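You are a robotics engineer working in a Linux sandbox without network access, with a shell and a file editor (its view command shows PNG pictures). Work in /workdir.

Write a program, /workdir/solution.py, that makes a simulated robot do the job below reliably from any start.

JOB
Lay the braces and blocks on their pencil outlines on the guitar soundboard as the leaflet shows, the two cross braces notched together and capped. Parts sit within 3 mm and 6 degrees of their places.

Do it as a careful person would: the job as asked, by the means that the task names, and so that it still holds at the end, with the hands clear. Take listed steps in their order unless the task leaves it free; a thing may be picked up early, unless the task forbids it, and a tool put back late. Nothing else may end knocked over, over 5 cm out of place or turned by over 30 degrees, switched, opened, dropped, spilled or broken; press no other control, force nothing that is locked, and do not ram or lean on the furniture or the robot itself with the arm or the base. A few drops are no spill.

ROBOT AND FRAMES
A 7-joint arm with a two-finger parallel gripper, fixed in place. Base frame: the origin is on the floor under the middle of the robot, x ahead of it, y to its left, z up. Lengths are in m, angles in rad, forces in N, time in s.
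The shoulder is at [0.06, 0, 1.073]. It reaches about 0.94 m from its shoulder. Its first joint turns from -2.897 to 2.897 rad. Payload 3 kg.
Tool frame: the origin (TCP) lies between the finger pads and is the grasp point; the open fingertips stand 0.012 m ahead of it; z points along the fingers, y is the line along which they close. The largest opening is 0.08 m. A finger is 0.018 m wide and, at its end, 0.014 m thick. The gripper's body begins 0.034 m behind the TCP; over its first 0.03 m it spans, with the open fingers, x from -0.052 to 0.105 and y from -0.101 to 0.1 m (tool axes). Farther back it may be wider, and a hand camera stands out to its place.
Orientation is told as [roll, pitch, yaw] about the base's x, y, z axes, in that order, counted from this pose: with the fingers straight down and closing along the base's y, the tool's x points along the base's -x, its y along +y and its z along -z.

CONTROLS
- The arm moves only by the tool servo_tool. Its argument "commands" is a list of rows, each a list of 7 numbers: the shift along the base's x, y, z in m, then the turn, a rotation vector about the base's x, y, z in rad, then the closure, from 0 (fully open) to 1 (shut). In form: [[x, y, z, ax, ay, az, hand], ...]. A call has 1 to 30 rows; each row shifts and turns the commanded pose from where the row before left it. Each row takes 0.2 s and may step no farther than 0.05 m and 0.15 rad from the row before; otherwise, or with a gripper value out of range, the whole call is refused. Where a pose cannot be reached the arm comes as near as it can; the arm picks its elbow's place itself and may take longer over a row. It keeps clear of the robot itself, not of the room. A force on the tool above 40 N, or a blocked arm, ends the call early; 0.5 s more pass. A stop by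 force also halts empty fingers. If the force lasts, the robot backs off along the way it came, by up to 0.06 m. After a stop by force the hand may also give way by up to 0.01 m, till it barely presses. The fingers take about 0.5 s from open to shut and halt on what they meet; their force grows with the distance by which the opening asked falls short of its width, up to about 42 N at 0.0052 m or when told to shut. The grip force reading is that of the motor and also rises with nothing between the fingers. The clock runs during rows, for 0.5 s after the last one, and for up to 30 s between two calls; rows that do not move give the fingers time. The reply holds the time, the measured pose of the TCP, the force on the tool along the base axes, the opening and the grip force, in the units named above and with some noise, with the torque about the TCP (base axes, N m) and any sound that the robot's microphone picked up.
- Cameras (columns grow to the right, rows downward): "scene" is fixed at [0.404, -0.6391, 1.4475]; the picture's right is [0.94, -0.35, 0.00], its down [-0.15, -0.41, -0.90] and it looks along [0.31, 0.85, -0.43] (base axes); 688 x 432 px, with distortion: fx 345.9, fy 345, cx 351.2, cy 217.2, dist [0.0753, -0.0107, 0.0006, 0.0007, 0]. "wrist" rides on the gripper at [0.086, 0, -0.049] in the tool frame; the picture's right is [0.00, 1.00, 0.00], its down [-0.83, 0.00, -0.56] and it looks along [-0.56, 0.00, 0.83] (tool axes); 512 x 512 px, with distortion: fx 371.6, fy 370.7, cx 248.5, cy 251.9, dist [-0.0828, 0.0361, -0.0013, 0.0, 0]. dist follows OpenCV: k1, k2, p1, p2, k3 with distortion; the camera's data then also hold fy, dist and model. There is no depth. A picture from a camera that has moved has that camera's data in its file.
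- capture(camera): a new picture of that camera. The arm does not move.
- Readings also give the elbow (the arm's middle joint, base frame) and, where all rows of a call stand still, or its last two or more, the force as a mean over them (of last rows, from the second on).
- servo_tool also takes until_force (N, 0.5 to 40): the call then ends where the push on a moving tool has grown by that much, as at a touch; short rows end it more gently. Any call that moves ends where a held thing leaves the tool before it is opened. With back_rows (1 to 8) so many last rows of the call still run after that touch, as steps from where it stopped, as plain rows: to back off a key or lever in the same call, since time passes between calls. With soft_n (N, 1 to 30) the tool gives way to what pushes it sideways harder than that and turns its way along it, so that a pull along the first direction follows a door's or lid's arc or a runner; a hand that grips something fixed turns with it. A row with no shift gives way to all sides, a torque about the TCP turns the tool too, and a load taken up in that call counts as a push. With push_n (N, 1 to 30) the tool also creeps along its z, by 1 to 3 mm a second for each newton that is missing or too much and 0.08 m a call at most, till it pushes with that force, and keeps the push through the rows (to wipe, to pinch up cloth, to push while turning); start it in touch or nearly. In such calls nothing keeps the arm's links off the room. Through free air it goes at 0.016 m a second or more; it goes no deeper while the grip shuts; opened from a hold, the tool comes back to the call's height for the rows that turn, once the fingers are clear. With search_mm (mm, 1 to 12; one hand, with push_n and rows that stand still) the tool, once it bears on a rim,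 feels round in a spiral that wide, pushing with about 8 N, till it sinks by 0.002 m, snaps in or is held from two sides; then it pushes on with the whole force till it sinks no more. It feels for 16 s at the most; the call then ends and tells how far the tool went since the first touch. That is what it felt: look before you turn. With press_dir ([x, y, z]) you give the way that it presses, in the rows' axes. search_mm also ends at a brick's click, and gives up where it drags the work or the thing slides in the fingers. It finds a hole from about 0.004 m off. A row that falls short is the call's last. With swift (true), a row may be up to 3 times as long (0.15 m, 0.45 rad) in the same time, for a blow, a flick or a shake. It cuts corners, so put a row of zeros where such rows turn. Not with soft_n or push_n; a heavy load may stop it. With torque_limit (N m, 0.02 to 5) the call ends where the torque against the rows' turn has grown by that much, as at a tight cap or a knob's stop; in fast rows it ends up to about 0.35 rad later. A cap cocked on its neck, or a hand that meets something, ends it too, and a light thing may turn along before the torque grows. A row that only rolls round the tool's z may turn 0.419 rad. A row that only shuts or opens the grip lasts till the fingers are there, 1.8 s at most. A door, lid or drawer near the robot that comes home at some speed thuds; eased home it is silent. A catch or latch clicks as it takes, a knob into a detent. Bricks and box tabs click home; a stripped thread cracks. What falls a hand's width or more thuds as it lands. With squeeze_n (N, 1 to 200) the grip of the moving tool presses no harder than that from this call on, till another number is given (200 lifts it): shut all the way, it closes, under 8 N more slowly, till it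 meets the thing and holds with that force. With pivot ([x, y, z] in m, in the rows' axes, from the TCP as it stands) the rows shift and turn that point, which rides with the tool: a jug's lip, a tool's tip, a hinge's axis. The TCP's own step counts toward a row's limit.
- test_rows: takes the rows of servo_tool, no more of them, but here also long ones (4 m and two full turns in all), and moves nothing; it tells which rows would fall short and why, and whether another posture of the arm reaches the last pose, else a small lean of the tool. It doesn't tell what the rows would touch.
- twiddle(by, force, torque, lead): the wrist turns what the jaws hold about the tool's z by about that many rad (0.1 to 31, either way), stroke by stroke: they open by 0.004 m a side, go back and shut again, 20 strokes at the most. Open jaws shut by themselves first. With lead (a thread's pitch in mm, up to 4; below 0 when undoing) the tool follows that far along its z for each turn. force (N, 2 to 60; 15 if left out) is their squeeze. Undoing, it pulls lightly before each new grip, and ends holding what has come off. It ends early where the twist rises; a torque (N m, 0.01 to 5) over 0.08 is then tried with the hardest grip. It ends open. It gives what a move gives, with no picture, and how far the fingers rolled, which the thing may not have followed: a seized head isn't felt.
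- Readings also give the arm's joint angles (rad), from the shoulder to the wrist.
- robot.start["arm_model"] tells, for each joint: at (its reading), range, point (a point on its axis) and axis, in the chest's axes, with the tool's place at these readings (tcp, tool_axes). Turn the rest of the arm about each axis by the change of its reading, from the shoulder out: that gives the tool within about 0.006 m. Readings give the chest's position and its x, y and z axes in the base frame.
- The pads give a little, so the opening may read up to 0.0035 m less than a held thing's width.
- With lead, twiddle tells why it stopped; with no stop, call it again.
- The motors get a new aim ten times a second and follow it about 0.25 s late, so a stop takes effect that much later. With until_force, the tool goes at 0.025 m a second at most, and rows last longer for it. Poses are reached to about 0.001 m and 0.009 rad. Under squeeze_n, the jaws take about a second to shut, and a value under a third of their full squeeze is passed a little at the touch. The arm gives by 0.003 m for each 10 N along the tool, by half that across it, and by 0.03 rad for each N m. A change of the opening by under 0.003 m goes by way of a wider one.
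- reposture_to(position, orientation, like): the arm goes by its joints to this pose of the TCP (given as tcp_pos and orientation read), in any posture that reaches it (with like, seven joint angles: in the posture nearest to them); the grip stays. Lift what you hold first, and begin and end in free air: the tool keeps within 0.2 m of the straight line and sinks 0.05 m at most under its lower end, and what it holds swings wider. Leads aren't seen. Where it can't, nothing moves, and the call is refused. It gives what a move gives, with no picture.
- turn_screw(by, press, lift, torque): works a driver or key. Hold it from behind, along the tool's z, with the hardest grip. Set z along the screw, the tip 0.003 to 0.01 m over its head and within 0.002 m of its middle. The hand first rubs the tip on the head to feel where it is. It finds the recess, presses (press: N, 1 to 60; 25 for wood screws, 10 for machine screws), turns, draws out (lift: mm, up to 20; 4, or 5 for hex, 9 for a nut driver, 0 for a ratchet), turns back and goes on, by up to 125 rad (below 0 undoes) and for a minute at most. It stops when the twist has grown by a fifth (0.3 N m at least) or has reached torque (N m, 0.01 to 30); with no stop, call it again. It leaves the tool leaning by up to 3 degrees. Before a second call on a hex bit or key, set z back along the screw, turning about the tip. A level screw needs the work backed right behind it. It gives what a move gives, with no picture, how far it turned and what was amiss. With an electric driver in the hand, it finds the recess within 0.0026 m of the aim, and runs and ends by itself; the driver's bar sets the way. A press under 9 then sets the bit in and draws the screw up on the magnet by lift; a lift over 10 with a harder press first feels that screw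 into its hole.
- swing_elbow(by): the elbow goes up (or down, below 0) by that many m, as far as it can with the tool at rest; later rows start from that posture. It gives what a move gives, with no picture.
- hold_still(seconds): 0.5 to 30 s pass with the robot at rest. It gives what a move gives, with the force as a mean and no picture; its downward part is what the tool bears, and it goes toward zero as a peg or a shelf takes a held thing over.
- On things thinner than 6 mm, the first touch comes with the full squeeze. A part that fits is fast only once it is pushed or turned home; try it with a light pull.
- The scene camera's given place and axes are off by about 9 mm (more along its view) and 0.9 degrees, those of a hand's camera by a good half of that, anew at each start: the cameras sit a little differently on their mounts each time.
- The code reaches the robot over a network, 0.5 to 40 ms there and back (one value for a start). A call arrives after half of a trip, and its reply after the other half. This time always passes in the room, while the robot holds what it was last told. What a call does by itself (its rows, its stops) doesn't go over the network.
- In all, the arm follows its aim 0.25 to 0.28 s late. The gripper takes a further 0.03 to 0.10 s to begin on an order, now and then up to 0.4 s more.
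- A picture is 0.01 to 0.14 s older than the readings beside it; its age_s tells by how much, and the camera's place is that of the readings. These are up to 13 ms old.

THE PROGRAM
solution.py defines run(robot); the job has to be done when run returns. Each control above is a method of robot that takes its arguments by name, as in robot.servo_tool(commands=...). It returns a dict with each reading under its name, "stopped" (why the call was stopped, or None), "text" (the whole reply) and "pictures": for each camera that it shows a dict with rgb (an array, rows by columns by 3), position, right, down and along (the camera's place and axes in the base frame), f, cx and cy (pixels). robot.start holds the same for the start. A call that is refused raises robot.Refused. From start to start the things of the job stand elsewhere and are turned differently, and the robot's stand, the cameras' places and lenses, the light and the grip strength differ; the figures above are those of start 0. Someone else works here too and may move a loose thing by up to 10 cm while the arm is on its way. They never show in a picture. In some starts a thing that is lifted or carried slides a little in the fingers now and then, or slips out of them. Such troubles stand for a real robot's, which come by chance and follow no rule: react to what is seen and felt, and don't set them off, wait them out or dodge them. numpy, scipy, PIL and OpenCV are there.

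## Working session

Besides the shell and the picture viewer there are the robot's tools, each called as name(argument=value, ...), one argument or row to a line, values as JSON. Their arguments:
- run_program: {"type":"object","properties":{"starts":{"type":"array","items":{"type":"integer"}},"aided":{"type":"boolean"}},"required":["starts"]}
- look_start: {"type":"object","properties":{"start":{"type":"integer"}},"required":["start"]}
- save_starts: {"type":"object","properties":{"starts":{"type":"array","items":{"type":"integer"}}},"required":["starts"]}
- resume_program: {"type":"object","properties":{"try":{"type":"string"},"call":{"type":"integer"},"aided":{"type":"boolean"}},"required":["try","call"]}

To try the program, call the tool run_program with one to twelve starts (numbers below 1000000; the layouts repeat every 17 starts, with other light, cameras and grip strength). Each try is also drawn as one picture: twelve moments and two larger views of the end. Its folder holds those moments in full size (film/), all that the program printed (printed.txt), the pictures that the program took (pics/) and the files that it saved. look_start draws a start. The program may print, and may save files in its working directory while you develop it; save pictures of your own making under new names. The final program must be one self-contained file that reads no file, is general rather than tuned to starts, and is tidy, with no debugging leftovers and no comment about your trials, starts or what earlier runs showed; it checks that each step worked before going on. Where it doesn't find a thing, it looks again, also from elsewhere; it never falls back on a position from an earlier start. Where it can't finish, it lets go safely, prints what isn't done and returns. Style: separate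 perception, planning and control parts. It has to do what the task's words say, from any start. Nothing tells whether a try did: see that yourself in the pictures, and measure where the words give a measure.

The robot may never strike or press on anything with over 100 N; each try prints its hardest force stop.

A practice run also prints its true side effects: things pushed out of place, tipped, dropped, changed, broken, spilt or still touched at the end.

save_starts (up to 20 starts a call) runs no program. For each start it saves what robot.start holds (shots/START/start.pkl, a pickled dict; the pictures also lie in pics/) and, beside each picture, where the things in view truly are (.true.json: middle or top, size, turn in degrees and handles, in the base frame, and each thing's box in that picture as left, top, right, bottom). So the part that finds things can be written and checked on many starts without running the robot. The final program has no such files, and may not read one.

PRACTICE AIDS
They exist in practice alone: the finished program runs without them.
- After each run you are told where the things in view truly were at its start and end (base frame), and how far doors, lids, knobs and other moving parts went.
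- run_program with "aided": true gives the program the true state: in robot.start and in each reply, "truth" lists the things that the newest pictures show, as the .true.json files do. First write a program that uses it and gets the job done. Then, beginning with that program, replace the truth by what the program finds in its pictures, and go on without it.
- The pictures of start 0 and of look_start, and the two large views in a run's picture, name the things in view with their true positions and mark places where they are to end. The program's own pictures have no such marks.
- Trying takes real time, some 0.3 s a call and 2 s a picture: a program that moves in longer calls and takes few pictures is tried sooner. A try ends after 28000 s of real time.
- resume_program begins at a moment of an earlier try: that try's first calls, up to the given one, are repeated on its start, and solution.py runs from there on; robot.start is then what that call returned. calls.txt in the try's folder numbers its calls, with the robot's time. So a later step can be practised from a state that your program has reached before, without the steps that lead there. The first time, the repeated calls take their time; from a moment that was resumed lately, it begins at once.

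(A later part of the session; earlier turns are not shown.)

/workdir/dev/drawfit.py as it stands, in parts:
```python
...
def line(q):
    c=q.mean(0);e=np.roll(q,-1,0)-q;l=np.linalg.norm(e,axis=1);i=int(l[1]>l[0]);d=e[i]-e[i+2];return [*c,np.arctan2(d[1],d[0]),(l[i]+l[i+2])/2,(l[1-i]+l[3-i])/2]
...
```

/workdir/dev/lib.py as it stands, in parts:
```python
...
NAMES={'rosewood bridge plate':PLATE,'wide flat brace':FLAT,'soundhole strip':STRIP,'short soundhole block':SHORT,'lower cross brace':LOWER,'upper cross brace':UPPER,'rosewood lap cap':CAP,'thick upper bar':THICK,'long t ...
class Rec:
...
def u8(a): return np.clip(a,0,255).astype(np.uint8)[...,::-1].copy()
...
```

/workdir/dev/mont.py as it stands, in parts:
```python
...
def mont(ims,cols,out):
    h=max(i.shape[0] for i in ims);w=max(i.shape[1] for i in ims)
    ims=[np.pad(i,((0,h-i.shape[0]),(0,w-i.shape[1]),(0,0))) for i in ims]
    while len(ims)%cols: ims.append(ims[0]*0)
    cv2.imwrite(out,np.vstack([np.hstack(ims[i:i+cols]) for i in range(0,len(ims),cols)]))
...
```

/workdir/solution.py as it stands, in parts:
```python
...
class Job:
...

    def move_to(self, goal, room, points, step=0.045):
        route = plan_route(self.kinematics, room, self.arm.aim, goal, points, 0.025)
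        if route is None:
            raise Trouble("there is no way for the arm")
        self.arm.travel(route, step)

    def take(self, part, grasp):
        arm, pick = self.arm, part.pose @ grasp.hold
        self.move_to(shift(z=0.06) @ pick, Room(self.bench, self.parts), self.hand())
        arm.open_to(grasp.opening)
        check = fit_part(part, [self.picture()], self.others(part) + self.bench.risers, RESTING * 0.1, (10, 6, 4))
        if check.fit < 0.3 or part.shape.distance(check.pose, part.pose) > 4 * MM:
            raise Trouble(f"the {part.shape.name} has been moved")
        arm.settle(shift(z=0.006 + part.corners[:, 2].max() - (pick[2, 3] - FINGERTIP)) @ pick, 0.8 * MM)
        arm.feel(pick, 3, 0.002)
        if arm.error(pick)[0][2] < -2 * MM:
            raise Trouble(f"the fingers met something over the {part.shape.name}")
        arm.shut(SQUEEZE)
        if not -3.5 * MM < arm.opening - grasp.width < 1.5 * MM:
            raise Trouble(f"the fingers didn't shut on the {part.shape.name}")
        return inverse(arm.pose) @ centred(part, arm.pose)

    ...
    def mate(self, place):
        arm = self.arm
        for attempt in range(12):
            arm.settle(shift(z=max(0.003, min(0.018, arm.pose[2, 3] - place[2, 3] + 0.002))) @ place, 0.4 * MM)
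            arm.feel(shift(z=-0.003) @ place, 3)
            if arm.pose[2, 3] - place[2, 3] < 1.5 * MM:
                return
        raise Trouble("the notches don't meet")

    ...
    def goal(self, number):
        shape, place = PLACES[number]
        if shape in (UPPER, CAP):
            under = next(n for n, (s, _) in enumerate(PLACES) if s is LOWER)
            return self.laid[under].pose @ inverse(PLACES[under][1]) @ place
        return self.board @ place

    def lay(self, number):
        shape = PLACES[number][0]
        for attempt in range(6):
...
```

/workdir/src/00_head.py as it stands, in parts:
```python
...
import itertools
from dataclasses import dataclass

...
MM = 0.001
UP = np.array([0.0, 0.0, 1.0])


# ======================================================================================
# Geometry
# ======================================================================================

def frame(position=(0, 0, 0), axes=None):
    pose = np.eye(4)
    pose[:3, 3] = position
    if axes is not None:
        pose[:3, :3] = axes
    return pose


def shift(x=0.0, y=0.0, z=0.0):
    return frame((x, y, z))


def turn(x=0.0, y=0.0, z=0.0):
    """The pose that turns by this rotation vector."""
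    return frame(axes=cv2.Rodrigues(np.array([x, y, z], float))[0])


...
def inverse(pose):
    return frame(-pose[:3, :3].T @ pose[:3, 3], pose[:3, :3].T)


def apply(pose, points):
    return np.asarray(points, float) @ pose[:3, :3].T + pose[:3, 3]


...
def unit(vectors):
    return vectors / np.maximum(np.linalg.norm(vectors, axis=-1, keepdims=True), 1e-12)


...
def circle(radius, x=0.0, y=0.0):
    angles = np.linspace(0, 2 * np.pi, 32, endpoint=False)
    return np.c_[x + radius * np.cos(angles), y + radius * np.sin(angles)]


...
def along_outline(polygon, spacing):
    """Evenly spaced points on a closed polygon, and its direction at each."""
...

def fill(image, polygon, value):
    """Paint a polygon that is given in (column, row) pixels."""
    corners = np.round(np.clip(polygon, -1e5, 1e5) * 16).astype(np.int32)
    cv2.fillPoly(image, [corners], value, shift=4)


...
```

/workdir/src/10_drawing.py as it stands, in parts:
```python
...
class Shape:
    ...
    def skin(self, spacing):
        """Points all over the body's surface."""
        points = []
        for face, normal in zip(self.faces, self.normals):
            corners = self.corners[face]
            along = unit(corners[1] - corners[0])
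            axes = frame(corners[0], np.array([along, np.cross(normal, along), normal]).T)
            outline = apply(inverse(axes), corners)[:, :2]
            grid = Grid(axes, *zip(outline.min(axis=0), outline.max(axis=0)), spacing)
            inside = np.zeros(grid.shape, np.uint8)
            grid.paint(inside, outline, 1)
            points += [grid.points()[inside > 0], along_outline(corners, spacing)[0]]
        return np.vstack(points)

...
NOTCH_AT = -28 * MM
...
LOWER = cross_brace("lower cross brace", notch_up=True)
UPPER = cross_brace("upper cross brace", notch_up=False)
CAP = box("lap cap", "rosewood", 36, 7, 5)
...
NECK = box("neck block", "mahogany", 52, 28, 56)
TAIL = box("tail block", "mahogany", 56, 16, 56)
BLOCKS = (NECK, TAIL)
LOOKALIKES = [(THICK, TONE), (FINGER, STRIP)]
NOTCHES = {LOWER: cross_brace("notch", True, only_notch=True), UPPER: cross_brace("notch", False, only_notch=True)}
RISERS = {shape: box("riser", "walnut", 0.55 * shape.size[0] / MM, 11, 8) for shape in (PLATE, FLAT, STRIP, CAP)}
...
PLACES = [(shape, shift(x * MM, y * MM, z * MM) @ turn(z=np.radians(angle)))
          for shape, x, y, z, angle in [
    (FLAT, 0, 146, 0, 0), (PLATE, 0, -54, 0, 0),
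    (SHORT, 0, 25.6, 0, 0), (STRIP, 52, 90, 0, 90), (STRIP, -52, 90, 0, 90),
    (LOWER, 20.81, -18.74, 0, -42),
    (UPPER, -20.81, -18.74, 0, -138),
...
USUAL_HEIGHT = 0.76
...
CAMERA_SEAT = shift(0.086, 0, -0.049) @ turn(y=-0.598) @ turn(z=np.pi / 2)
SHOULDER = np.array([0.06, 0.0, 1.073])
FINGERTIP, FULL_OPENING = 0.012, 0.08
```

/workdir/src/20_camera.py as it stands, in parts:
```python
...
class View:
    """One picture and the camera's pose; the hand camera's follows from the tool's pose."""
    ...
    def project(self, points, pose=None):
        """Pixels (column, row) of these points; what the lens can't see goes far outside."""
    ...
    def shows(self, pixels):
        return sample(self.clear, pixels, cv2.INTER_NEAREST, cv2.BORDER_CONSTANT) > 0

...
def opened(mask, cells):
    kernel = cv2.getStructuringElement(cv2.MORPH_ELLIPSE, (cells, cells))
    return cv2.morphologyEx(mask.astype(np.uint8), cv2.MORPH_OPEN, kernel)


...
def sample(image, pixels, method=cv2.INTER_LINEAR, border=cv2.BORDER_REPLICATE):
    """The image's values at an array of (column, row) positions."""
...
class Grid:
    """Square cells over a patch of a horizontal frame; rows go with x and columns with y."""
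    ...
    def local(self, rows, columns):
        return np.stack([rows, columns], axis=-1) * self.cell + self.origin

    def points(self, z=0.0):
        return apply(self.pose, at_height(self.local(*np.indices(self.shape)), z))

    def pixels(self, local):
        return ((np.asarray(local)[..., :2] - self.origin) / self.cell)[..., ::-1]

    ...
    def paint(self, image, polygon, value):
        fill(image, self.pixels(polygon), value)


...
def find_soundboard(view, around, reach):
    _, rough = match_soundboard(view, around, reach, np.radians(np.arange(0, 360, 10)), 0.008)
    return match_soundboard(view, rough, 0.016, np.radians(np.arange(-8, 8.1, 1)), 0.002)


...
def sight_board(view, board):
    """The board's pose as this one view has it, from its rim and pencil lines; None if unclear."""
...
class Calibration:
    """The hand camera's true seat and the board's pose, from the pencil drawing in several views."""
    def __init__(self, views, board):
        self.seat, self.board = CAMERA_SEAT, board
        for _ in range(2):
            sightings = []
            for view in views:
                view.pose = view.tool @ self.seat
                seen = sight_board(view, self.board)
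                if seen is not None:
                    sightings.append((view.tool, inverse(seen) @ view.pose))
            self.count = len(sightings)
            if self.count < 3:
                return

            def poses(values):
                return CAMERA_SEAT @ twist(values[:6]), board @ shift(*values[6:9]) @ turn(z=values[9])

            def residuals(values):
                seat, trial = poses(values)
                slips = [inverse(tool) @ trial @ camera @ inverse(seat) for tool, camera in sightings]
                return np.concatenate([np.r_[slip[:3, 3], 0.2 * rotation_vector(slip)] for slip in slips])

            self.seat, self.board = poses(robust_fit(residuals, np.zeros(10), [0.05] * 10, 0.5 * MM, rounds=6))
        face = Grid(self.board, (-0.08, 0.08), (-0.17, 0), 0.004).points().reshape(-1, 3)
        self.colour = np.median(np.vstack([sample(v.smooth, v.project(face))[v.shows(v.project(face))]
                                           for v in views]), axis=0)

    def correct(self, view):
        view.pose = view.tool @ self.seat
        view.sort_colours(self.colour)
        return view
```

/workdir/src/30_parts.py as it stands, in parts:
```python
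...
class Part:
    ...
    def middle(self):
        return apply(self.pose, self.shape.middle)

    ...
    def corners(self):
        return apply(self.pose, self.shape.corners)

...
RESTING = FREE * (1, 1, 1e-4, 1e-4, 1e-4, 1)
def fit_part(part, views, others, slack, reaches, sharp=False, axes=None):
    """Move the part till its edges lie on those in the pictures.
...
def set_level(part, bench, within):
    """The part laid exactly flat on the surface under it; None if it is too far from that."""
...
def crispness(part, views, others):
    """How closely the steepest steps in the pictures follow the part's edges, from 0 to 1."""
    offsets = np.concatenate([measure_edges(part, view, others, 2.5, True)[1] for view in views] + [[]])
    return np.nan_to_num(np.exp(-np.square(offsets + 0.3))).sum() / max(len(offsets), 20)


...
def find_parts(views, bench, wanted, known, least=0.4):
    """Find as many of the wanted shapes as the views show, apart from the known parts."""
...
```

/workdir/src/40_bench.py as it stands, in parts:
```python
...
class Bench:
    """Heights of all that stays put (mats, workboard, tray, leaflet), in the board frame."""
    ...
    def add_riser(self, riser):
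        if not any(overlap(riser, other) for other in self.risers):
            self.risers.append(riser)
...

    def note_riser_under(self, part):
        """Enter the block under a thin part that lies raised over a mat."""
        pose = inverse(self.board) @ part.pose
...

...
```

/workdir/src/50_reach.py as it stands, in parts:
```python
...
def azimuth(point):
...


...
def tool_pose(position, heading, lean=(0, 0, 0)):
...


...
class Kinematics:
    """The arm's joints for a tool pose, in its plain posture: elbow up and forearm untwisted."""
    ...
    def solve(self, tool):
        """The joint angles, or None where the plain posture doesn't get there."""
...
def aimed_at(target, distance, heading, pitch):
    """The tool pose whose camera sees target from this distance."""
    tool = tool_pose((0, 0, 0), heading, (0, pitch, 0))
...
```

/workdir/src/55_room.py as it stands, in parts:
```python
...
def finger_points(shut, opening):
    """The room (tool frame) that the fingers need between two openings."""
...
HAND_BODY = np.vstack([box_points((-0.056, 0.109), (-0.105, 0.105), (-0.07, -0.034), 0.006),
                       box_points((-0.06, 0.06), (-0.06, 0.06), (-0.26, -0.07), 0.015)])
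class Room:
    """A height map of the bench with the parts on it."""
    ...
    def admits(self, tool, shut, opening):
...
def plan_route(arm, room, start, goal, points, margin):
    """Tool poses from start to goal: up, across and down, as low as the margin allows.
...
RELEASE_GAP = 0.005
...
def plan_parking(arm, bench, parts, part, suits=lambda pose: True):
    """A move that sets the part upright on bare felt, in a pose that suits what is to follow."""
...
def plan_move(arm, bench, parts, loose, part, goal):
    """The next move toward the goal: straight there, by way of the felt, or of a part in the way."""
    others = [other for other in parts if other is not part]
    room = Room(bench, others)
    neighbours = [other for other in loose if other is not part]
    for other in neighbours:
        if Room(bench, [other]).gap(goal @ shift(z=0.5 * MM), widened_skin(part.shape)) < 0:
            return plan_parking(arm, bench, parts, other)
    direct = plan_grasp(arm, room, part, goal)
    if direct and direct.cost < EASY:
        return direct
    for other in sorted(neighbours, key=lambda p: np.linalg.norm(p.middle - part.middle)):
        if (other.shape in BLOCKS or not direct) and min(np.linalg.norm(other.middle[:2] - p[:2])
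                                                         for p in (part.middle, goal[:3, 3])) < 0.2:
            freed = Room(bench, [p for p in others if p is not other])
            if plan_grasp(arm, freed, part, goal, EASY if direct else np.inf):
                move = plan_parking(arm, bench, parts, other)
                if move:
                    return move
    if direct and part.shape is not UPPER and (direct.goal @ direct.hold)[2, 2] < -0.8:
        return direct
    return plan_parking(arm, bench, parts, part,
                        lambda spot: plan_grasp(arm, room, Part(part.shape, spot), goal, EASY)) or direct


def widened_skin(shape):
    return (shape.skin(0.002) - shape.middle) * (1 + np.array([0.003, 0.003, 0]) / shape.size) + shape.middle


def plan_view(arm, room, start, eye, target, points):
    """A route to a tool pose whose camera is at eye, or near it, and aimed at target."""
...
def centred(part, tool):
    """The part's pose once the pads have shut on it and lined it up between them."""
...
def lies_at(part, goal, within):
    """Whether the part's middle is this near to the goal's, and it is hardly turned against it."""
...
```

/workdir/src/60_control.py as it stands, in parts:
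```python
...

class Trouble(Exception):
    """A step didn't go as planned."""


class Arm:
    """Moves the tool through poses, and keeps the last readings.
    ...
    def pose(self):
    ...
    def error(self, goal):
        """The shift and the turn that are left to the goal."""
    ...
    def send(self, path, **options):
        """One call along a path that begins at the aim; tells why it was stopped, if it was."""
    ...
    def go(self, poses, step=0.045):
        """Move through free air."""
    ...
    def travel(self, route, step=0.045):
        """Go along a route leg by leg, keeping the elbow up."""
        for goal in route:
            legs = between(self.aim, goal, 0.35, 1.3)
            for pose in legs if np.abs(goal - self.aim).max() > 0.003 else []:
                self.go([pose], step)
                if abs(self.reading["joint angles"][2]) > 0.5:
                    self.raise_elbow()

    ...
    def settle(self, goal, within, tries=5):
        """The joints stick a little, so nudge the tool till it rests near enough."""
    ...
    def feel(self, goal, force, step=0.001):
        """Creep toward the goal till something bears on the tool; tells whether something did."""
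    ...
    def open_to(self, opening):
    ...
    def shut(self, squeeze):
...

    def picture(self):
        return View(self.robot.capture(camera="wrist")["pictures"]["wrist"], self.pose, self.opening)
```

```bash
cd /workdir && cp -r src src_bak1 && python3 - <<'EOF'
import re
p='src/60_control.py'; s=open(p).read()
s=s.replace('''                if abs(self.reading["joint angles"][2]) > 0.5:''','''                if abs(self.reading["joint angles"][2]) > 0.7:''')
s=s.replace('''    def picture(self):
        return View(''','''    def move_to(self, goal, room, points, step=0.045):
        """Travel to the goal over all that is in the room; points are what moves with the tool."""
        route = plan_route(self.kinematics, room, self.aim, goal, points, 0.025)
        if route is None:
            raise Trouble("there is no way for the arm")
        self.travel(route, step)

    def hand_points(self):
        return np.vstack([HAND_BODY, finger_points(0, round(self.opening, 2) + 0.005)])

    def picture(self):
        self.send([self.aim] * 2)
        return View(''')
open(p,'w').write(s)

p='src/20_camera.py'; s=open(p).read()
s=s.replace('''        self.seat, self.board = CAMERA_SEAT, board
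        for _ in range(2):''','''        self.seat, self.board, self.colour = CAMERA_SEAT, board, None
        for _ in range(2):''')
s=s.replace('''            self.count = len(sightings)
            if self.count < 3:
                return
''','''            if len(sightings) < 4:
                raise Trouble("the soundboard's pencil lines aren't in view")
''')
s=s.replace("self.seat, self.board, self.colour = CAMERA_SEAT, board, None","self.seat, self.board = CAMERA_SEAT, board")
open(p,'w').write(s)

p='src/60_control.py'; s=open(p).read()
s=s.replace('''class Trouble(Exception):
    """A step didn't go as planned."""


''','')
open(p,'w').write(s)
p='src/00_head.py'; s=open(p).read()
s=s.replace('''UP = np.array([0.0, 0.0, 1.0])

''','''UP = np.array([0.0, 0.0, 1.0])


class Trouble(Exception):
    """A step didn't go as planned."""

''')
open(p,'w').write(s)

p='src/55_room.py'; s=open(p).read()
s=s.replace('''    neighbours = [other for other in loose if other is not part]
    for other in neighbours:
        if Room(bench, [other]).gap(goal @ shift(z=0.5 * MM), widened_skin(part.shape)) < 0:
            return plan_parking(arm, bench, parts, other)
''','''    neighbours = [other for other in loose if other is not part]
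    in_the_way = [other for other in neighbours if covers(bench, other, part)
                  or Room(bench, [other]).gap(goal @ shift(z=MM), widened_skin(part.shape, 1.2 * MM)) < 0]
    if in_the_way:
        top = max(in_the_way, key=lambda p: sum(covers(bench, p, q) - covers(bench, q, p) for q in in_the_way))
        return plan_parking(arm, bench, parts, top)
''')
s=s.replace('''def widened_skin(shape):
    return (shape.skin(0.002) - shape.middle) * (1 + np.array([0.003, 0.003, 0]) / shape.size) + shape.middle
''','''def covers(bench, part, other):
    """Whether the part lies over some of the other."""
    if np.linalg.norm(part.middle - other.middle) > (part.shape.size[0] + other.shape.size[0]) / 2 + 0.02:
        return False
    upper, lower = (Room(bench, [p]).heights for p in (part, other))
    return int(opened((upper > lower + MM) & (lower > bench.ground), 3).any())


def widened_skin(shape, by):
    return (shape.skin(0.002) - shape.middle) * (1 + np.array([2 * by, 2 * by, 0]) / shape.size) + shape.middle


def roomy_side(room, move):
    """The small level shift from the goal at which the part comes down clear of its neighbours."""
    skin, fingers = widened_skin(move.part.shape, 3.5 * MM), finger_points(move.width, move.width + 0.003)
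    shifts = [np.eye(4)] + [shift(*offset) for radius in (2 * MM, 3.5 * MM) for offset in circle(radius)[::4]]
    return max(shifts, key=lambda aside: min(room.gap(aside @ move.goal, skin), -3 * MM,
                                             room.gap(aside @ move.goal @ move.hold, fingers)))
''')
open(p,'w').write(s)
EOF
cat > src/65_scout.py <<'EOF'
# ======================================================================================
# Control: taking the camera round
# ======================================================================================

CRISP_ENOUGH = 0.3


class Scout:
    """Looks with the hand camera, and keeps what is known of the bench and the parts."""

    def __init__(self, arm):
        self.arm, self.parts = arm, []
        self.calibration = self.board = self.bench = None

    def others(self, part):
        return [other for other in self.parts if other is not part]

    def room(self, without=None):
        return Room(self.bench, self.others(without))

    def find_board(self):
        """Find the soundboard in the scene camera's picture, then measure it from all sides."""
        arm = self.arm
        scene = View(arm.robot.start["pictures"]["scene"])
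        for aside in (0.9, -0.9, None):
            try:
                self.measure_board(find_soundboard(scene, shift(SHOULDER[0], 0, USUAL_HEIGHT), 0.85)[1])
                return
            except Trouble:
                if aside is None:
                    raise
            arm.travel([shift(z=0.1) @ arm.aim, tool_pose(SHOULDER + apply(turn(z=aside), (0.4, 0, 0.1)), aside)])
            scene = View(arm.robot.capture(camera="scene")["pictures"]["scene"])

    def measure_board(self, board):
        arm, bearing = self.arm, azimuth(board[:3, 3])
        arm.travel([shift(z=max(0, 1.08 - arm.pose[2, 3])) @ arm.pose, aimed_at(board[:3, 3], 0.38, bearing, 0.45)])
        views = [arm.picture()]
        _, board = find_soundboard(views[0], board, 0.12)
        if sight_board(views[0], board) is None and not _ > 0.5:
            raise Trouble("the soundboard isn't in view")
        for distance, heading, pitch in [(0.26, -1.5, 0), (0.22, -0.6, 0.45), (0.22, 0.3, 0), (0.26, 1.5, 0),
                                         (0.30, 2.9, 0.1), (0.24, 1.2, 0.5)]:
            arm.travel([aimed_at(board[:3, 3], distance, bearing + heading, pitch)])
            views.append(arm.picture())
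        self.calibration = Calibration(views, board)
        self.board = self.calibration.board
        self.bench = Bench(self.board)

    def picture(self):
        return self.calibration.correct(self.arm.picture())

    def look(self, eye, target):
        """The view from about there, in a list; the list is empty if the arm can't get there."""
        arm = self.arm
        route = plan_view(arm.kinematics, self.room(), arm.aim, eye, target, arm.hand_points())
        if route is None:
            return []
        arm.travel(route)
        return [self.picture()]

    def look_round(self, axes, distance, bearings):
        """Views of a level frame's origin from these sides."""
        return [view for bearing in bearings for view in
                self.look(apply(axes @ turn(z=bearing), distance * np.array([0.57, 0, 0.82])), axes[:3, 3])]

    def survey(self, keep=(), height=0.34):
        """Go over the whole bench, and find everything anew but the parts to keep."""
        self.arm.open_to(FULL_OPENING)
        views = []
        for row, x in enumerate((0.13, -0.02, -0.17)):
            for y in np.linspace(-0.55, 0.55, round(2.04 / height))[::1 - 2 * (row % 2)]:
                views += self.look(apply(self.board, (x, 0.93 * y, height)), apply(self.board, (1.15 * x + 0.03, y, 0)))
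        risers, self.bench = self.bench.risers, Bench(self.board, views)
        for riser in risers:
            self.bench.add_riser(riser)
        self.parts = list(keep)
        self.search(views)

    def search(self, views):
        """Enter the missing parts that these views show."""
        wanted = [shape for shape, _ in PLACES]
        for part in self.parts:
            if part.shape in wanted:
                wanted.remove(part.shape)
        found = find_parts(views, self.bench, wanted, self.parts)
        for part in found:
            self.parts.append(set_level(part, self.bench, 4 * MM) or part)
            self.bench.note_riser_under(self.parts[-1])
        return found

    def search_near(self, point):
        self.arm.open_to(FULL_OPENING)
        axes = shift(*point[:2], self.board[2, 3]) @ turn(z=azimuth(point))
        return self.search(self.look_round(axes, 0.3, (-2.5, -1.3, 0, 1.3, 2.5)))

    def examine(self, part):
        """Measure a part from three sides; if it is gone, look for it round about."""
        distance = max(0.16, 0.85 * part.shape.size[0]) + part.shape.size[2]
        views = self.look_round(part.level, distance, (1.9, 0.3, -1.25))
        found = identify(part, views, self.others(part) + self.bench.risers, self.bench)
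        if found.fit < CRISP_ENOUGH:
            self.parts.remove(part)
            self.search_near(part.middle)
            raise Trouble(f"the {part.shape.name} isn't where it was seen")
        part.shape, part.pose, part.sure = found.shape, found.pose, True
        self.bench.note_riser_under(part)

    def still_there(self, part):
        """Whether a picture from where the arm is shows the part where it was measured."""
        check = fit_part(part, [self.picture()], self.others(part) + self.bench.risers, RESTING * 0.1, (10, 6, 4))
        return check.fit > 0.3 and part.shape.distance(check.pose, part.pose) < 4 * MM

    def review(self, parts):
        """Those of the parts on the soundboard that views all round it don't show as they were."""
        self.arm.open_to(FULL_OPENING)
        views = [view for y, bearings in ((0.1, (0.2, 1.6, 2.9)), (-0.1, (3.4, -1.6, -0.2)))
                 for view in self.look_round(self.board @ shift(y=y), 0.27, bearings)]
        changed = []
        for part in parts:
            others = self.others(part)
            check = fit_part(fit_part(part, views, others, RESTING, (6, 4)), views, others, RESTING, (3, 2, 1.5), sharp=True)
            if crispness(check, views, others) < CRISP_ENOUGH or not lies_at(check, part.pose, MM):
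                changed.append(part)
        return changed


EOF
cat > src/67_hands.py <<'EOF'
# ======================================================================================
# Control: handling the parts
# ======================================================================================

SQUEEZE = 20
HOVER = 0.028


class NotchSearch:
    """The odds for where the notches meet, as shifts along the two braces, after each tap."""

    SHIFTS = np.arange(-0.008, 0.0081, 0.0001)

    def __init__(self):
        prior = (1 + np.square(self.SHIFTS / (0.9 * MM))) ** -1.5
        self.odds, self.half_in = np.outer(prior, prior), False

    def best(self):
        chances = ndimage.gaussian_filter(self.odds, 2.5)
        return self.SHIFTS[list(np.unravel_index(chances.argmax(), chances.shape))]

    def missed(self, shifts, half_in):
        """One notch alone lets the brace in halfway; from then on the lower brace follows that way."""
        first, second = 0.9 * np.exp(-np.square((self.SHIFTS - np.array(shifts)[:, None]) / (0.35 * MM)))
        first = first[:, None]
        if not half_in:
            self.odds *= (1 - first) * (1 - second)
        elif self.half_in:
            self.odds *= 1 - first * second - 0.1 * np.maximum(first, second)
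        else:
            self.odds *= first * (1 - second) + second * (1 - first) + 0.003
        self.half_in = half_in


class Handler:
    """Picks parts up and lays them down."""

    def __init__(self, arm, scout):
        self.arm, self.scout = arm, scout

    def carry(self, move):
        """Make the move; a part that can't be laid at its goal goes back to where it was."""
        arm, part = self.arm, move.part
        held = self.take(move)
        try:
            self.bring(move, held)
        except Trouble:
            if arm.opening < move.width - 3.5 * MM or "left the tool" in (arm.reading["stopped"] or ""):
                self.recover_dropped(part)
            else:
                self.bring(replace(move, goal=part.pose), held, mate=False)
            raise

    def take(self, move):
        """Grip the part; gives its pose in the tool's frame."""
        arm, part = self.arm, move.part
        pick = part.pose @ move.hold
        arm.move_to(shift(z=0.06) @ pick, self.scout.room(), arm.hand_points())
        arm.open_to(move.opening)
        if not self.scout.still_there(part):
            raise Trouble(f"the {part.shape.name} has been moved")
        above = shift(z=0.006 + part.corners[:, 2].max() - (pick[2, 3] - FINGERTIP)) @ pick
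        if not arm.feel(above, 5, 0.005):
            arm.settle(above, 0.8 * MM)
            arm.feel(pick, 3, 0.002)
        if arm.error(pick)[0][2] < -2 * MM:
            arm.go([shift(z=0.06) @ pick], 0.01)
            raise Trouble(f"the fingers met something over the {part.shape.name}")
        arm.shut(SQUEEZE)
        if not -3.5 * MM < arm.opening - move.width < 1.5 * MM:
            self.let_go(move.opening)
            raise Trouble(f"the fingers didn't shut on the {part.shape.name}")
        return inverse(arm.pose) @ centred(part, arm.pose)

    def bring(self, move, held, mate=True):
        arm, part, room = self.arm, move.part, self.scout.room(without=move.part)
        place = move.goal @ inverse(held)
        lower = [other for other in self.scout.parts if mate and part.shape is UPPER and other.shape is LOWER
                 and covers(self.scout.bench, Part(UPPER, move.goal), other)]
        aside = np.eye(4) if lower else roomy_side(room, move)
        arm.go([shift(z=0.01) @ arm.aim], 0.005)
        load = np.vstack([arm.hand_points(), apply(held, part.shape.skin(0.003))])
        arm.move_to(shift(z=HOVER) @ aside @ place, room, load, 0.03)
        if lower:
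            self.mate(place, np.array([move.goal[:3, 0], lower[0].pose[:3, 0]]))
        else:
            self.set_down(place, aside)
        part.pose = shift(z=move.goal[2, 3] - (arm.pose @ held)[2, 3]) @ arm.pose @ held
        spare = next((s for s in (0.012, 0.008) if room.admits(place, move.width, move.width + s + 0.002)), RELEASE_GAP)
        self.let_go(move.width + spare)

    def set_down(self, place, aside):
        arm = self.arm
        touched = arm.feel(shift(z=0.004) @ aside @ place, 3, 0.002)
        for _ in range(4):
            height = arm.pose[2, 3] - place[2, 3] + 0.003 if touched else 0.004
            arm.settle(shift(z=height) @ place, 0.6 * MM)
            touched = arm.feel(shift(z=-0.006) @ place, 2.5)
            if np.abs(arm.error(place)[0][:2]).max() < 0.8 * MM:
                break

    def mate(self, place, directions):
        """Tap the upper cross brace on the lower one till both notches take."""
        arm, search, height = self.arm, NotchSearch(), HOVER - 0.006
        for _ in range(40):
            target = shift(*search.best() @ directions) @ place
            arm.settle(shift(z=height) @ target, 0.4 * MM, tries=4)
            arm.feel(shift(z=-0.003) @ target, 3)
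            gap = -arm.error(place)[0]
            if gap[2] < 3.5 * MM:
                return
            search.missed(np.linalg.solve(directions[:, :2].T, gap[:2]), half_in=gap[2] < 12 * MM)
            height = gap[2] + 0.002
        arm.go([shift(z=0.015) @ arm.aim], 0.002)
        raise Trouble("the notches don't meet")

    def let_go(self, opening):
        arm = self.arm
        arm.open_to(min(opening, FULL_OPENING))
        arm.go([shift(z=0.03) @ arm.aim], 0.006)

    def recover_dropped(self, part):
        spot = self.arm.pose[:3, 3]
        self.scout.parts.remove(part)
        self.arm.go([shift(z=0.05) @ self.arm.aim], 0.01)
        self.scout.search_near(spot)


EOF
cat > src/70_job.py <<'EOF'
# ======================================================================================
# The job
# ======================================================================================

TRIES = 14                  # steps that are spent on one place before it is given up
CLOSE, CLOSE_ENOUGH = 1.3 * MM, 2.2 * MM


class Job:
    def __init__(self, robot):
        self.arm = Arm(robot)
        self.scout = Scout(self.arm)
        self.handler = Handler(self.arm, self.scout)
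        self.laid = {}
        self.tries, self.layings = [0] * len(PLACES), [0] * len(PLACES)
        self.surveys = 0

    def work(self):
        self.scout.find_board()
        self.scout.survey()
        for _ in range(4):
            while (number := self.next_place()) is not None:
                self.tries[number] += 1
                try:
                    self.step(number)
                except Trouble as trouble:
                    print(f"Trying again: {trouble}.")
                self.laid = {n: part for n, part in self.laid.items() if part in self.scout.parts}
            if self.review():
                return

    def review(self):
        """Look the laid parts over; those that have changed are no longer counted as laid."""
        changed = self.scout.review(list(self.laid.values()))
        self.laid = {n: part for n, part in self.laid.items() if part not in changed}
        return not changed

    def next_place(self):
        """The first open place in the leaflet's order that can be worked on."""
        for number, (shape, _) in enumerate(PLACES):
            if (number not in self.laid and self.tries[number] < TRIES
                    and (shape not in RESTS_ON or number - 1 in self.laid)):
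                return number
        return None

    def goal(self, number):
        """The place in the base frame; what goes on the lap follows the part under it."""
        shape, place = PLACES[number]
        if shape not in RESTS_ON:
            return self.scout.board @ place
        under = PLACES[number - 1][1]
        slip = inverse(self.scout.board) @ self.laid[number - 1].middle_pose()
        return self.scout.board @ place

    def step(self, number):
        """Measure the part for this place, and move it on unless it lies there."""
        scout, shape, goal = self.scout, PLACES[number][0], self.goal(number)
        part = self.choose(shape, goal)
        scout.examine(part)
        if part.shape is not shape:
            return
        if lies_at(part, scout.board @ PLACES[number][1], CLOSE if self.layings[number] < 2 and shape is not UPPER else CLOSE_ENOUGH):
            self.laid[number] = part
            return
        measured = [part]
        while True:
            loose = [p for p in scout.parts if not any(p is q for n, q in self.laid.items() if n < number)]
            move = plan_move(self.arm.kinematics, scout.bench, scout.parts, loose, part, goal)
            if move is None:
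                raise Trouble(f"there is no way to hold the {shape.name}")
            if move.part in measured:
                break
            scout.examine(move.part)
            measured.append(move.part)
        self.laid = {n: p for n, p in self.laid.items() if p is not move.part}
        self.handler.carry(move)
        self.layings[number] += lies_at(part, goal, 0.005)

    def choose(self, shape, goal):
        """The nearest loose part that is, or may be, of this shape; the bench is searched if none is known."""
        kin = next((group for group in (*LOOKALIKES, NOTCHES) if shape in group), ())
        for searched in (False, True):
            parts = [p for p in self.scout.parts if p not in self.laid.values()
                     and (p.shape is shape or p.shape in kin and not p.sure)]
            if parts:
                return min(parts, key=lambda p: (p.shape is not shape, np.linalg.norm(p.middle - goal[:3, 3])))
            if not searched:
                self.surveys += 1
                self.scout.survey(self.laid.values(), 0.26 if self.surveys % 2 else 0.31)
        raise Trouble(f"no {shape.name} is in sight")


def run(robot):
    job = Job(robot)
    try:
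        job.work()
    except Trouble as trouble:
        print(f"Stopped: {trouble}.")
    undone = [shape.name for number, (shape, _) in enumerate(PLACES) if number not in job.laid]
    print("Not laid: " + ", ".join(undone) if undone else "All parts lie on their outlines.")
EOF
python3 - <<'EOF'
p='/workdir/src/70_job.py'; s=open(p).read()
s=s.replace('''        shape, place = PLACES[number]
        if shape not in RESTS_ON:
            return self.scout.board @ place
        under = PLACES[number - 1][1]
        slip = inverse(self.scout.board) @ self.laid[number - 1].middle_pose()
        return self.scout.board @ place
''','''        shape, place = PLACES[number]
        goal = self.scout.board @ place
        if shape in ON_THE_LAP:
            under = self.laid[number - 1]
            lap = apply(under.pose, (NOTCH_AT, 0, under.shape.middle[2]))
            goal = shift(*(lap - self.scout.board[:3, 3])[:2]) @ goal
        return goal
''').replace("shape not in RESTS_ON","shape not in ON_THE_LAP")
open(p,'w').write(s)
p='/workdir/src/10_drawing.py'; s=open(p).read()
s=s.replace("BLOCKS = (NECK, TAIL)\n","BLOCKS = (NECK, TAIL)\nON_THE_LAP = (UPPER, CAP)\n")
open(p,'w').write(s)
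p='/workdir/src/00_head.py'; s=open(p).read()
s=s.replace("from dataclasses import dataclass","from dataclasses import dataclass, replace")
open(p,'w').write(s)
EOF
cat > dev/t_rec.py <<'EOF'
import pickle,time
np.set_printoptions(suppress=True,linewidth=190,precision=2)
LOG=[];TAG=['cal'];TRUTH=[[]];JOB=[None];VERB=[]
def say(*a):
    VERB.append(' '.join(map(str,a)))
def _picture(self):
    self.send([self.aim]*2)
    r=self.robot.capture(camera='wrist'); p=dict(r['pictures']['wrist'])
    TRUTH[0]=r.get('truth') or []
    LOG.append(dict(tag=TAG[0],pic=p,tool=self.pose,opening=self.opening,truth=r.get('truth'),joints=self.reading['joint angles'],aim=self.aim))
    return View(p,self.pose,self.opening)
Arm.picture=_picture
def _wrap(cls,name,before=None,after=None):
    f=getattr(cls,name)
    def g(self,*a,**k):
        if before: before(self,*a,**k)
        r=f(self,*a,**k)
        if after: after(self,r,*a,**k)
        return r
    setattr(cls,name,g)
def _true(pt):
    if not TRUTH[0]: return None
    return min(TRUTH[0],key=lambda t:np.linalg.norm(np.array(t.get('centre',(9,9,9)))-pt))
def _tag(n): TAG[0]=n
def _loc(p,board):
    loc=inverse(board)@p.pose
    return '%s %s yaw %.1f tilt %.1f'%(p.shape.name,(apply(inverse(board),p.middle)*1e3).round(1),np.degrees(np.arctan2(loc[1,0],loc[0,0])),np.degrees(np.arccos(np.clip(loc[2,2],-1,1))))
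STATES=[]
def _state(s): STATES.append((len(LOG),[(p.shape.name,p.pose,p.sure) for p in s.parts],[(r.shape.size,r.pose) for r in s.bench.risers]))
_wrap(Scout,'survey',lambda s,*a:_tag('survey%d'%len(LOG) if s.parts else 'survey'),lambda s,r,*a:(say('survey',len(s.parts),'parts'),_state(s)))
_wrap(Scout,'search_near',lambda s,*a:_tag('near%d'%len(LOG)),lambda s,r,*a:say('search_near',[_loc(p,s.board) for p in r]))
_wrap(Scout,'review',lambda s,*a:(_tag('review%d'%len(LOG)),_state(s)),lambda s,r,*a:say('review changed',[p.shape.name for p in r]))
_identify=identify
FIT=[0]
def identify(*a):
    r=_identify(*a); FIT[0]=r.fit
    if r.fit<CRISP_ENOUGH: say('  poor fit %.2f'%r.fit,'pic',len(LOG))
    return r
def _ex(s,r,p):
    t=_true(p.middle)
    say('  examined',_loc(p,s.board),'fit %.2f'%FIT[0],'err',t and ((p.middle-t['centre'])*1e3).round(1),t and t['tilt'],'t',s.arm.reading['t'],'pic',len(LOG))
_wrap(Scout,'examine',lambda s,p:(_tag('close%d'%len(LOG)),_state(s)),_ex)
def _take(s,g):
    _tag('take%d'%len(LOG)); _state(s.scout)
    say('  take',g.part.shape.name,(g.hold[:3,3]*1e3).round(1),'lean %.0f/%.0f'%tuple(np.degrees(np.arccos(np.clip(-(p@g.hold)[2,2],-1,1))) for p in (g.part.pose,g.goal)),'open %.3f cost %.1f'%(g.opening,g.cost),'to',(apply(inverse(s.scout.board),g.goal[:3,3])*1e3).round(0))
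HELD=[None]
def _inhand(s,what):
    if s.arm.robot.start.get('truth') and INHAND:
        s.arm.picture(); t=_true(apply(s.arm.pose,HELD[0])); say('    in hand',what,t['name'],((apply(inverse(s.arm.pose),t['centre'])-HELD[0])*1e3).round(1),'tilt',t['tilt'],'w %.1f'%(s.arm.opening*1e3))
INHAND=True
def _held(s,r,g):
    HELD[0]=apply(r,g.part.shape.middle); say('  held w %.1f f %.1f'%(s.arm.opening*1e3,s.arm.reading['grip_force']),(r[:3,3]*1e3).round(1))
_wrap(Handler,'take',_take,_held)
_wrap(Handler,'set_down',lambda s,*a:_inhand(s,'hover'))
_wrap(Handler,'mate',lambda s,*a:_inhand(s,'hover'))
_wrap(Arm,'feel',None,lambda s,r,g,*a:say('   feel',r,(-s.error(g)[0]*1e3).round(2),np.degrees(-s.error(g)[1]).round(2),s.reading['wrist_force']))
_wrap(Arm,'send',None,lambda s,r,*a,**k:r and ('until_force' not in k or 'left' in r) and say('   STOP',r,s.reading['t'],s.reading['wrist_force']))
_wrap(Job,'step',lambda s,n:say('PLACE',n,PLACES[n][0].name))
_print=print
def print(*a): say(*a); _print(*a, '[t %s]'%JOB[0].arm.reading['t'])
_wrap(Job,'__init__',None,lambda s,r,*a:JOB.__setitem__(0,s))
def dump():
    job=JOB[0]
    open('log.txt','w').write('\n'.join(VERB)+'\n')
    pickle.dump(dict(log=LOG,board=job.scout.board,truth=job.arm.robot.start.get('truth'),states=STATES,parts=[(p.shape.name,p.pose) for p in job.scout.parts]),open('rec.pkl','wb'))
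    _print('tries',job.tries,'pics',len(LOG))
_run=run
def run(robot):
    try: _run(robot)
    finally: dump()
EOF
cat > dev/pg.py <<'EOF'
exec(open('dev/lib.py').read())
SH={s.name:s for s in NAMES.values()}
for i in map(int,sys.argv[1:]):
    R=Rec(i); kin=Kinematics(pickle.load(open(f'shots/{i%17}/start.pkl','rb')))
    vs=R.views('survey',18); b=Bench(R.board,vs)
    parts=find_parts(vs,b,[s for s,_ in PLACES],[]); del vs
    parts=[set_level(p,b,0.004) or p for p in parts]
    for p in parts: b.note_riser_under(p)
    laid=[]
    for shape,place in PLACES:
        goal=R.board@place
        for k in range(4):
            c=[p for p in parts if p.shape is shape and p not in laid]
            if not c: break
            p=min(c,key=lambda p:np.linalg.norm(p.middle-goal[:3,3])); t=time.time()
            g=plan_move(kin,b,parts,[q for q in parts if q not in laid],p,goal)
            direct=g and g.part is p and lies_at(Part(shape,g.goal),goal,0.001)
            if not direct or g.cost>2.5: print(i,shape.name,g and (g.part.shape.name,direct,(g.hold[:3,3]*1e3).round(1),'lean %.0f'%np.degrees(np.arccos(-g.hold[2,2])),g.width,g.opening,round(g.cost,1)),'%.1fs'%(time.time()-t),flush=True)
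            if not g: p.pose=goal; laid.append(p); break
            a=roomy_side(Room(b,[q for q in parts if q is not g.part]),g)[:2,3]
            if a.any(): print('     aside',shape.name,a*1e3)
            g.part.pose=g.goal
            if direct: laid.append(p); break
EOF
timeout 550 python3 dev/pg.py 102 17 23
```

```text
102 upper cross brace ('long tone bar', False, array([-0. ,  0. , 13.9]), 'lean 0', np.float64(0.006), np.float64(0.018000000000000002), np.float64(0.1)) 1.9s
102 upper cross brace ('long tone bar', False, array([-0. ,  0. , 13.9]), 'lean 0', np.float64(0.006), np.float64(0.018000000000000002), np.float64(0.2)) 1.6s
102 upper cross brace ('long tone bar', False, array([-0. ,  0. , 13.9]), 'lean 0', np.float64(0.006), np.float64(0.018000000000000002), np.float64(0.2)) 1.3s
102 upper cross brace ('long tone bar', False, array([-0. ,  0. , 13.9]), 'lean 0', np.float64(0.006), np.float64(0.018000000000000002), np.float64(0.2)) 1.7s
     aside finger brace [2.475 2.475]
     aside finger brace [2.475 2.475]
102 finger brace ('tail block', False, array([ 0.,  0., 45.]), 'lean 0', np.float64(0.016), np.float64(0.028), np.float64(0.1)) 2.6s
17 short soundhole block ('short soundhole block', np.True_, array([-0. , -0. , 13.3]), 'lean 0', np.float64(0.024), np.float64(0.036000000000000004), np.float64(3.2)) 0.3s
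17 upper cross brace ('finger brace', False, array([-0. ,  0. , 13.5]), 'lean 0', np.float64(0.006), np.float64(0.018000000000000002), np.float64(0.1)) 3.4s
17 upper cross brace ('finger brace', False, array([-0. ,  0. , 13.5]), 'lean 0', np.float64(0.006), np.float64(0.018000000000000002), np.float64(0.2)) 2.7s
17 upper cross brace ('finger brace', False, array([-0. ,  0. , 13.5]), 'lean 0', np.float64(0.006), np.float64(0.018000000000000002), np.float64(0.2)) 3.2s
17 upper cross brace ('finger brace', False, array([-0. ,  0. , 13.5]), 'lean 0', np.float64(0.006), np.float64(0.018000000000000002), np.float64(0.2)) 2.5s
17 long tone bar ('long tone bar', np.True_, array([24.1, -0. , 16.4]), 'lean 20', np.float64(0.006), np.float64(0.018000000000000002), np.float64(3.8)) 1.3s
     aside finger brace [2.475 2.475]
     aside finger brace [2.475 2.475]
23 short soundhole block ('short soundhole block', np.True_, array([ 4.1,  0. , 20.6]), 'lean 20', np.float64(0.007), np.float64(0.019), np.float64(2.8)) 0.4s
23 upper cross brace ('finger brace', False, array([-0. ,  0. , 17.1]), 'lean 0', np.float64(0.006), np.float64(0.018000000000000002), np.float64(0.4)) 2.4s
23 upper cross brace ('finger brace', False, array([-0. ,  0. , 17.1]), 'lean 0', np.float64(0.006), np.float64(0.018000000000000002), np.float64(0.4)) 3.2s
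23 upper cross brace ('finger brace', False, array([-0. ,  0. , 17.1]), 'lean 0', np.float64(0.006), np.float64(0.018000000000000002), np.float64(0.4)) 3.2s
23 upper cross brace ('finger brace', False, array([-0. ,  0. , 17.1]), 'lean 0', np.float64(0.006), np.float64(0.018000000000000002), np.float64(0.4)) 3.5s
     aside finger brace [3.5 0. ]
     aside finger brace [3.5 0. ]
```

```bash
cd /workdir && python3 - <<'EOF'
p='src/10_drawing.py'; s=open(p).read()
s=s.replace('''            grid = Grid(axes, *zip(outline.min(axis=0), outline.max(axis=0)), spacing)
            inside = np.zeros(grid.shape, np.uint8)
            grid.paint(inside, outline, 1)
            points += [grid.points()[inside > 0], along_outline(corners, spacing)[0]]
''','''            grid = Grid(axes, *zip(outline.min(axis=0), outline.max(axis=0)), spacing)
            points += [grid.points()[encloses(outline, grid.local(*np.indices(grid.shape)))],
                       along_outline(corners, spacing)[0], corners]
''')
open(p,'w').write(s)
p='src/00_head.py'; s=open(p).read()
s=s.replace('''def fill(image''','''def encloses(polygon, points):
    """Which of the points (x, y) lie inside the polygon."""
    spokes = (polygon - points[..., None, :]) @ (1, 1j) + 1e-9 * (1 + 1j)
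    return np.abs(np.angle(np.roll(spokes, -1, axis=-1) / spokes).sum(axis=-1)) > np.pi


def fill(image''')
open(p,'w').write(s)
p='src/67_hands.py'; s=open(p).read()
s=s.replace("arm.feel(shift(z=0.004) @ aside @ place, 3, 0.002)","arm.feel(shift(z=0.005) @ aside @ place, 3, 0.002)").replace("if touched else 0.004","if touched else 0.005")
open(p,'w').write(s)
EOF
timeout 550 python3 dev/pg.py 102 17 23 0 6 8 10 11 13 15 2>&1 | sed 's/np.float64//g'
```

```text
102 upper cross brace None 8.3s
     aside long tone bar [2. 0.]
     aside finger brace [2.475 2.475]
     aside finger brace [2.475 2.475]
     aside finger brace [-2.  0.]
102 finger brace ('tail block', False, array([ 0.,  0., 45.]), 'lean 0', (0.016), (0.028), (0.2)) 1.6s
     aside finger brace [-2.  0.]
17 short soundhole block ('short soundhole block', np.True_, array([-0. , -0. , 13.3]), 'lean 0', (0.024), (0.036000000000000004), (3.2)) 0.2s
     aside long tone bar [2. 0.]
17 long tone bar ('long tone bar', np.True_, array([24.1, -0. , 16.4]), 'lean 20', (0.006), (0.018000000000000002), (3.8)) 0.9s
     aside finger brace [2.475 2.475]
     aside finger brace [2.475 2.475]
     aside finger brace [-2.  0.]
     aside finger brace [-2.  0.]
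23 short soundhole block None 35.5s
     aside long tone bar [2. 0.]
     aside finger brace [3.5 0. ]
     aside finger brace [3.5 0. ]
     aside finger brace [-1.414  1.414]
     aside finger brace [-1.414  1.414]
23 tail block None 17.3s
0 short soundhole block ('short soundhole block', np.True_, array([-0. , -0. , 13.3]), 'lean 0', (0.024), (0.036000000000000004), (3.2)) 0.3s
     aside long tone bar [2. 0.]
0 long tone bar ('long tone bar', np.True_, array([24.1, -0. , 16.4]), 'lean 20', (0.006), (0.018000000000000002), (3.8)) 1.2s
     aside finger brace [2.475 2.475]
     aside finger brace [2.475 2.475]
     aside finger brace [-2.  0.]
     aside finger brace [-2.  0.]
     aside lower cross brace [2.475 2.475]
     aside long tone bar [2. 0.]
     aside finger brace [3.5 0. ]
     aside finger brace [3.5 0. ]
     aside finger brace [-1.414  1.414]
     aside finger brace [-1.414  1.414]
6 neck block ('neck block', np.False_, array([ 0.,  0., 45.]), 'lean 50', (0.028), (0.04), (6.3)) 7.4s
6 tail block None 22.6s
     aside long tone bar [2. 0.]
     aside finger brace [-1.414  1.414]
     aside finger brace [-1.414  1.414]
10 short soundhole block None 13.3s
     aside long tone bar [2. 0.]
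     aside finger brace [3.5 0. ]
     aside finger brace [3.5 0. ]
     aside finger brace [-1.414  1.414]
     aside finger brace [-1.414  1.414]
11 short soundhole block ('short soundhole block', np.True_, array([ 0. , -0. , -4.3]), 'lean 180', (0.024), (0.036000000000000004), (3.1)) 0.3s
     aside long tone bar [2. 0.]
     aside finger brace [2.475 2.475]
     aside finger brace [2.475 2.475]
     aside finger brace [-2.  0.]
11 finger brace None 1.2s
11 tail block None 24.1s
     aside long tone bar [2. 0.]
     aside finger brace [2.475 2.475]
     aside finger brace [2.475 2.475]
     aside finger brace [-2.  0.]
     aside finger brace [-2.  0.]
13 tail block None 17.9s
     aside long tone bar [2. 0.]
     aside finger brace [2.475 2.475]
     aside finger brace [2.475 2.475]
     aside finger brace [-2.  0.]
15 finger brace ('tail block', False, array([ 0.,  0., 45.]), 'lean 0', (0.016), (0.028), (0.1)) 1.9s
     aside finger brace [-2.  0.]
15 neck block None 10.0s
```

```bash
cd /workdir && cat > dev/cache.py <<'EOF'
exec(open('dev/lib.py').read())
for i in map(int,sys.argv[1:]):
    R=Rec(i); vs=R.views('survey',18); b=Bench(R.board,vs)
    parts=find_parts(vs,b,[s for s,_ in PLACES],[])
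    parts=[set_level(p,b,0.004) or p for p in parts]
    for p in parts: b.note_riser_under(p)
    g=Grid(R.board,(-0.3,0.42),(-0.78,0.78),0.001); pts=g.points(-0.015); tot=np.zeros(g.shape+(3,)); w=np.zeros(g.shape)
    for v in vs:
        px=v.project(pts); k=v.shows(px)*(unit(v.pose[:3,3]-pts)[...,2]**40)
        tot+=sample(v.smooth,px)*k[...,None]; w+=k
    cv2.imwrite(f'rec/{i}.png',u8(tot/(w[...,None]+1e-20))[::-1,::-1])
    pickle.dump(dict(board=R.board,ground=b.ground.astype(np.float16),mats=b.mats,parts=[(p.shape.name,p.pose) for p in parts],truth=R.truth),open(f'rec/{i}.scene','wb')); print(i,len(parts),flush=True); del vs,R
EOF
cat >> dev/lib.py <<'EOF'
SH={s.name:s for s in NAMES.values()}
def scene(i):
    r=pickle.load(open(f'/workdir/rec/{i}.scene','rb')); b=Bench(r['board']); b.ground=np.round(r['ground'].astype(np.float32),3); b.mats=r['mats']
    return Kinematics(pickle.load(open(f'/workdir/shots/{i%17}/start.pkl','rb'))),b,[Part(SH[n],p) for n,p in r['parts']]
def desc(p,b):
    loc=inverse(b.board)@p.pose
    return '%s %s up %s'%(p.shape.name,(apply(inverse(b.board),p.middle)*1e3).round(1),loc[2,:3].round(2))
EOF
(timeout 570 python3 dev/cache.py 17 1 102 103 21 5 23 24 8 > /tmp/a.txt &  timeout 570 python3 dev/cache.py 109 10 28 12 13 14 32 16 > /tmp/b.txt; wait); cat /tmp/a.txt /tmp/b.txt; cat dev/mont.py
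```

```text
17 17
1 15
102 17
103 17
21 17
5 17
23 17
24 17
8 16
109 17
10 17
28 17
12 16
13 16
14 16
32 17
16 17
import sys,pickle,cv2,numpy as np
def mont(ims,cols,out):
    h=max(i.shape[0] for i in ims);w=max(i.shape[1] for i in ims)
    ims=[np.pad(i,((0,h-i.shape[0]),(0,w-i.shape[1]),(0,0))) for i in ims]
    while len(ims)%cols: ims.append(ims[0]*0)
    cv2.imwrite(out,np.vstack([np.hstack(ims[i:i+cols]) for i in range(0,len(ims),cols)]))
if __name__=='__main__':
    out,cols,sc=sys.argv[1],int(sys.argv[2]),float(sys.argv[3]);ims=[]
    for f in sys.argv[4:]:
        if f.endswith('.pkl'): im=pickle.load(open(f,'rb'))['pictures']['wrist']['rgb'][::-1,::-1,::-1]
        else: im=cv2.imread(f)
        ims.append(cv2.resize(im,None,fx=sc,fy=sc,interpolation=cv2.INTER_CUBIC if sc>1 else cv2.INTER_AREA))
    mont(ims,cols,out)
```

```bash
cd /workdir && cat > dev/zoom.py <<'EOF'
exec(open('dev/lib.py').read())
ims=[]
for a in sys.argv[1:]:
    i,n=a.split(':'); i=int(i); kin,b,parts=scene(i); im=cv2.imread(f'rec/{i}.png')[::-1,::-1].copy(); g=Grid(b.board,(-0.3,0.42),(-0.78,0.78),0.001)
    p=[p for p in parts if p.shape.name.startswith(n)][0]; print(i,desc(p,b),'base',p.middle.round(3))
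    for q in parts:
        for e in q.shape.edges: 
            c=g.pixels(apply(inverse(b.board),q.corners[e[:2]])); cv2.line(im,*[tuple(np.round(x*16).astype(int)) for x in c],(255,0,255) if q is p else (255,255,0),1,cv2.LINE_AA,4)
    c=g.pixels(apply(inverse(b.board),p.middle)).astype(int); h=190 if p.shape.size[0]>0.1 else 95
    im=np.pad(im,((200,200),(200,200),(0,0)))[c[1]+200-h:c[1]+200+h,c[0]+200-h:c[0]+200+h][::-1,::-1]
    im=cv2.resize(im,(380,380),interpolation=cv2.INTER_CUBIC); cv2.putText(im,a,(5,20),0,0.6,(0,255,255),2); ims.append(im)
mont(ims,4,'/tmp/z.png')
EOF
python3 dev/zoom.py 102:upper 23:short 23:tail 10:short 28:tail 13:tail 32:neck 23:neck
```

```text
102 upper cross brace [ 85.5 449.9 -16.5] up [ 0. -0.  1.] base [0.2   0.749 0.748]
23 short soundhole block [-189.6  116.7  -19.5] up [-0. -0.  1.] base [0.296 0.105 0.745]
23 tail block [-201.8 -357.9  -15.1] up [-0.17  0.96 -0.21] base [ 0.283 -0.37   0.749]
10 short soundhole block [270.9 564.7 -14.5] up [ 0.37 -0.08  0.93] base [0.807 0.652 0.75 ]
28 tail block [ 137.7 -233.     3.9] up [-0.28  0.96  0.02] base [0.684 0.337 0.768]
13 tail block [ -85.7 -501.7  -16. ] up [-0.  1.  0.] base [ 0.716 -0.011  0.748]
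32 neck block [ -38.5 -497.5  -10. ] up [0. 1. 0.] base [ 0.783 -0.009  0.754]
23 neck block [-111.4 -471.1   11.5] up [ 0.23 -0.22  0.95] base [ 0.373 -0.483  0.776]
```

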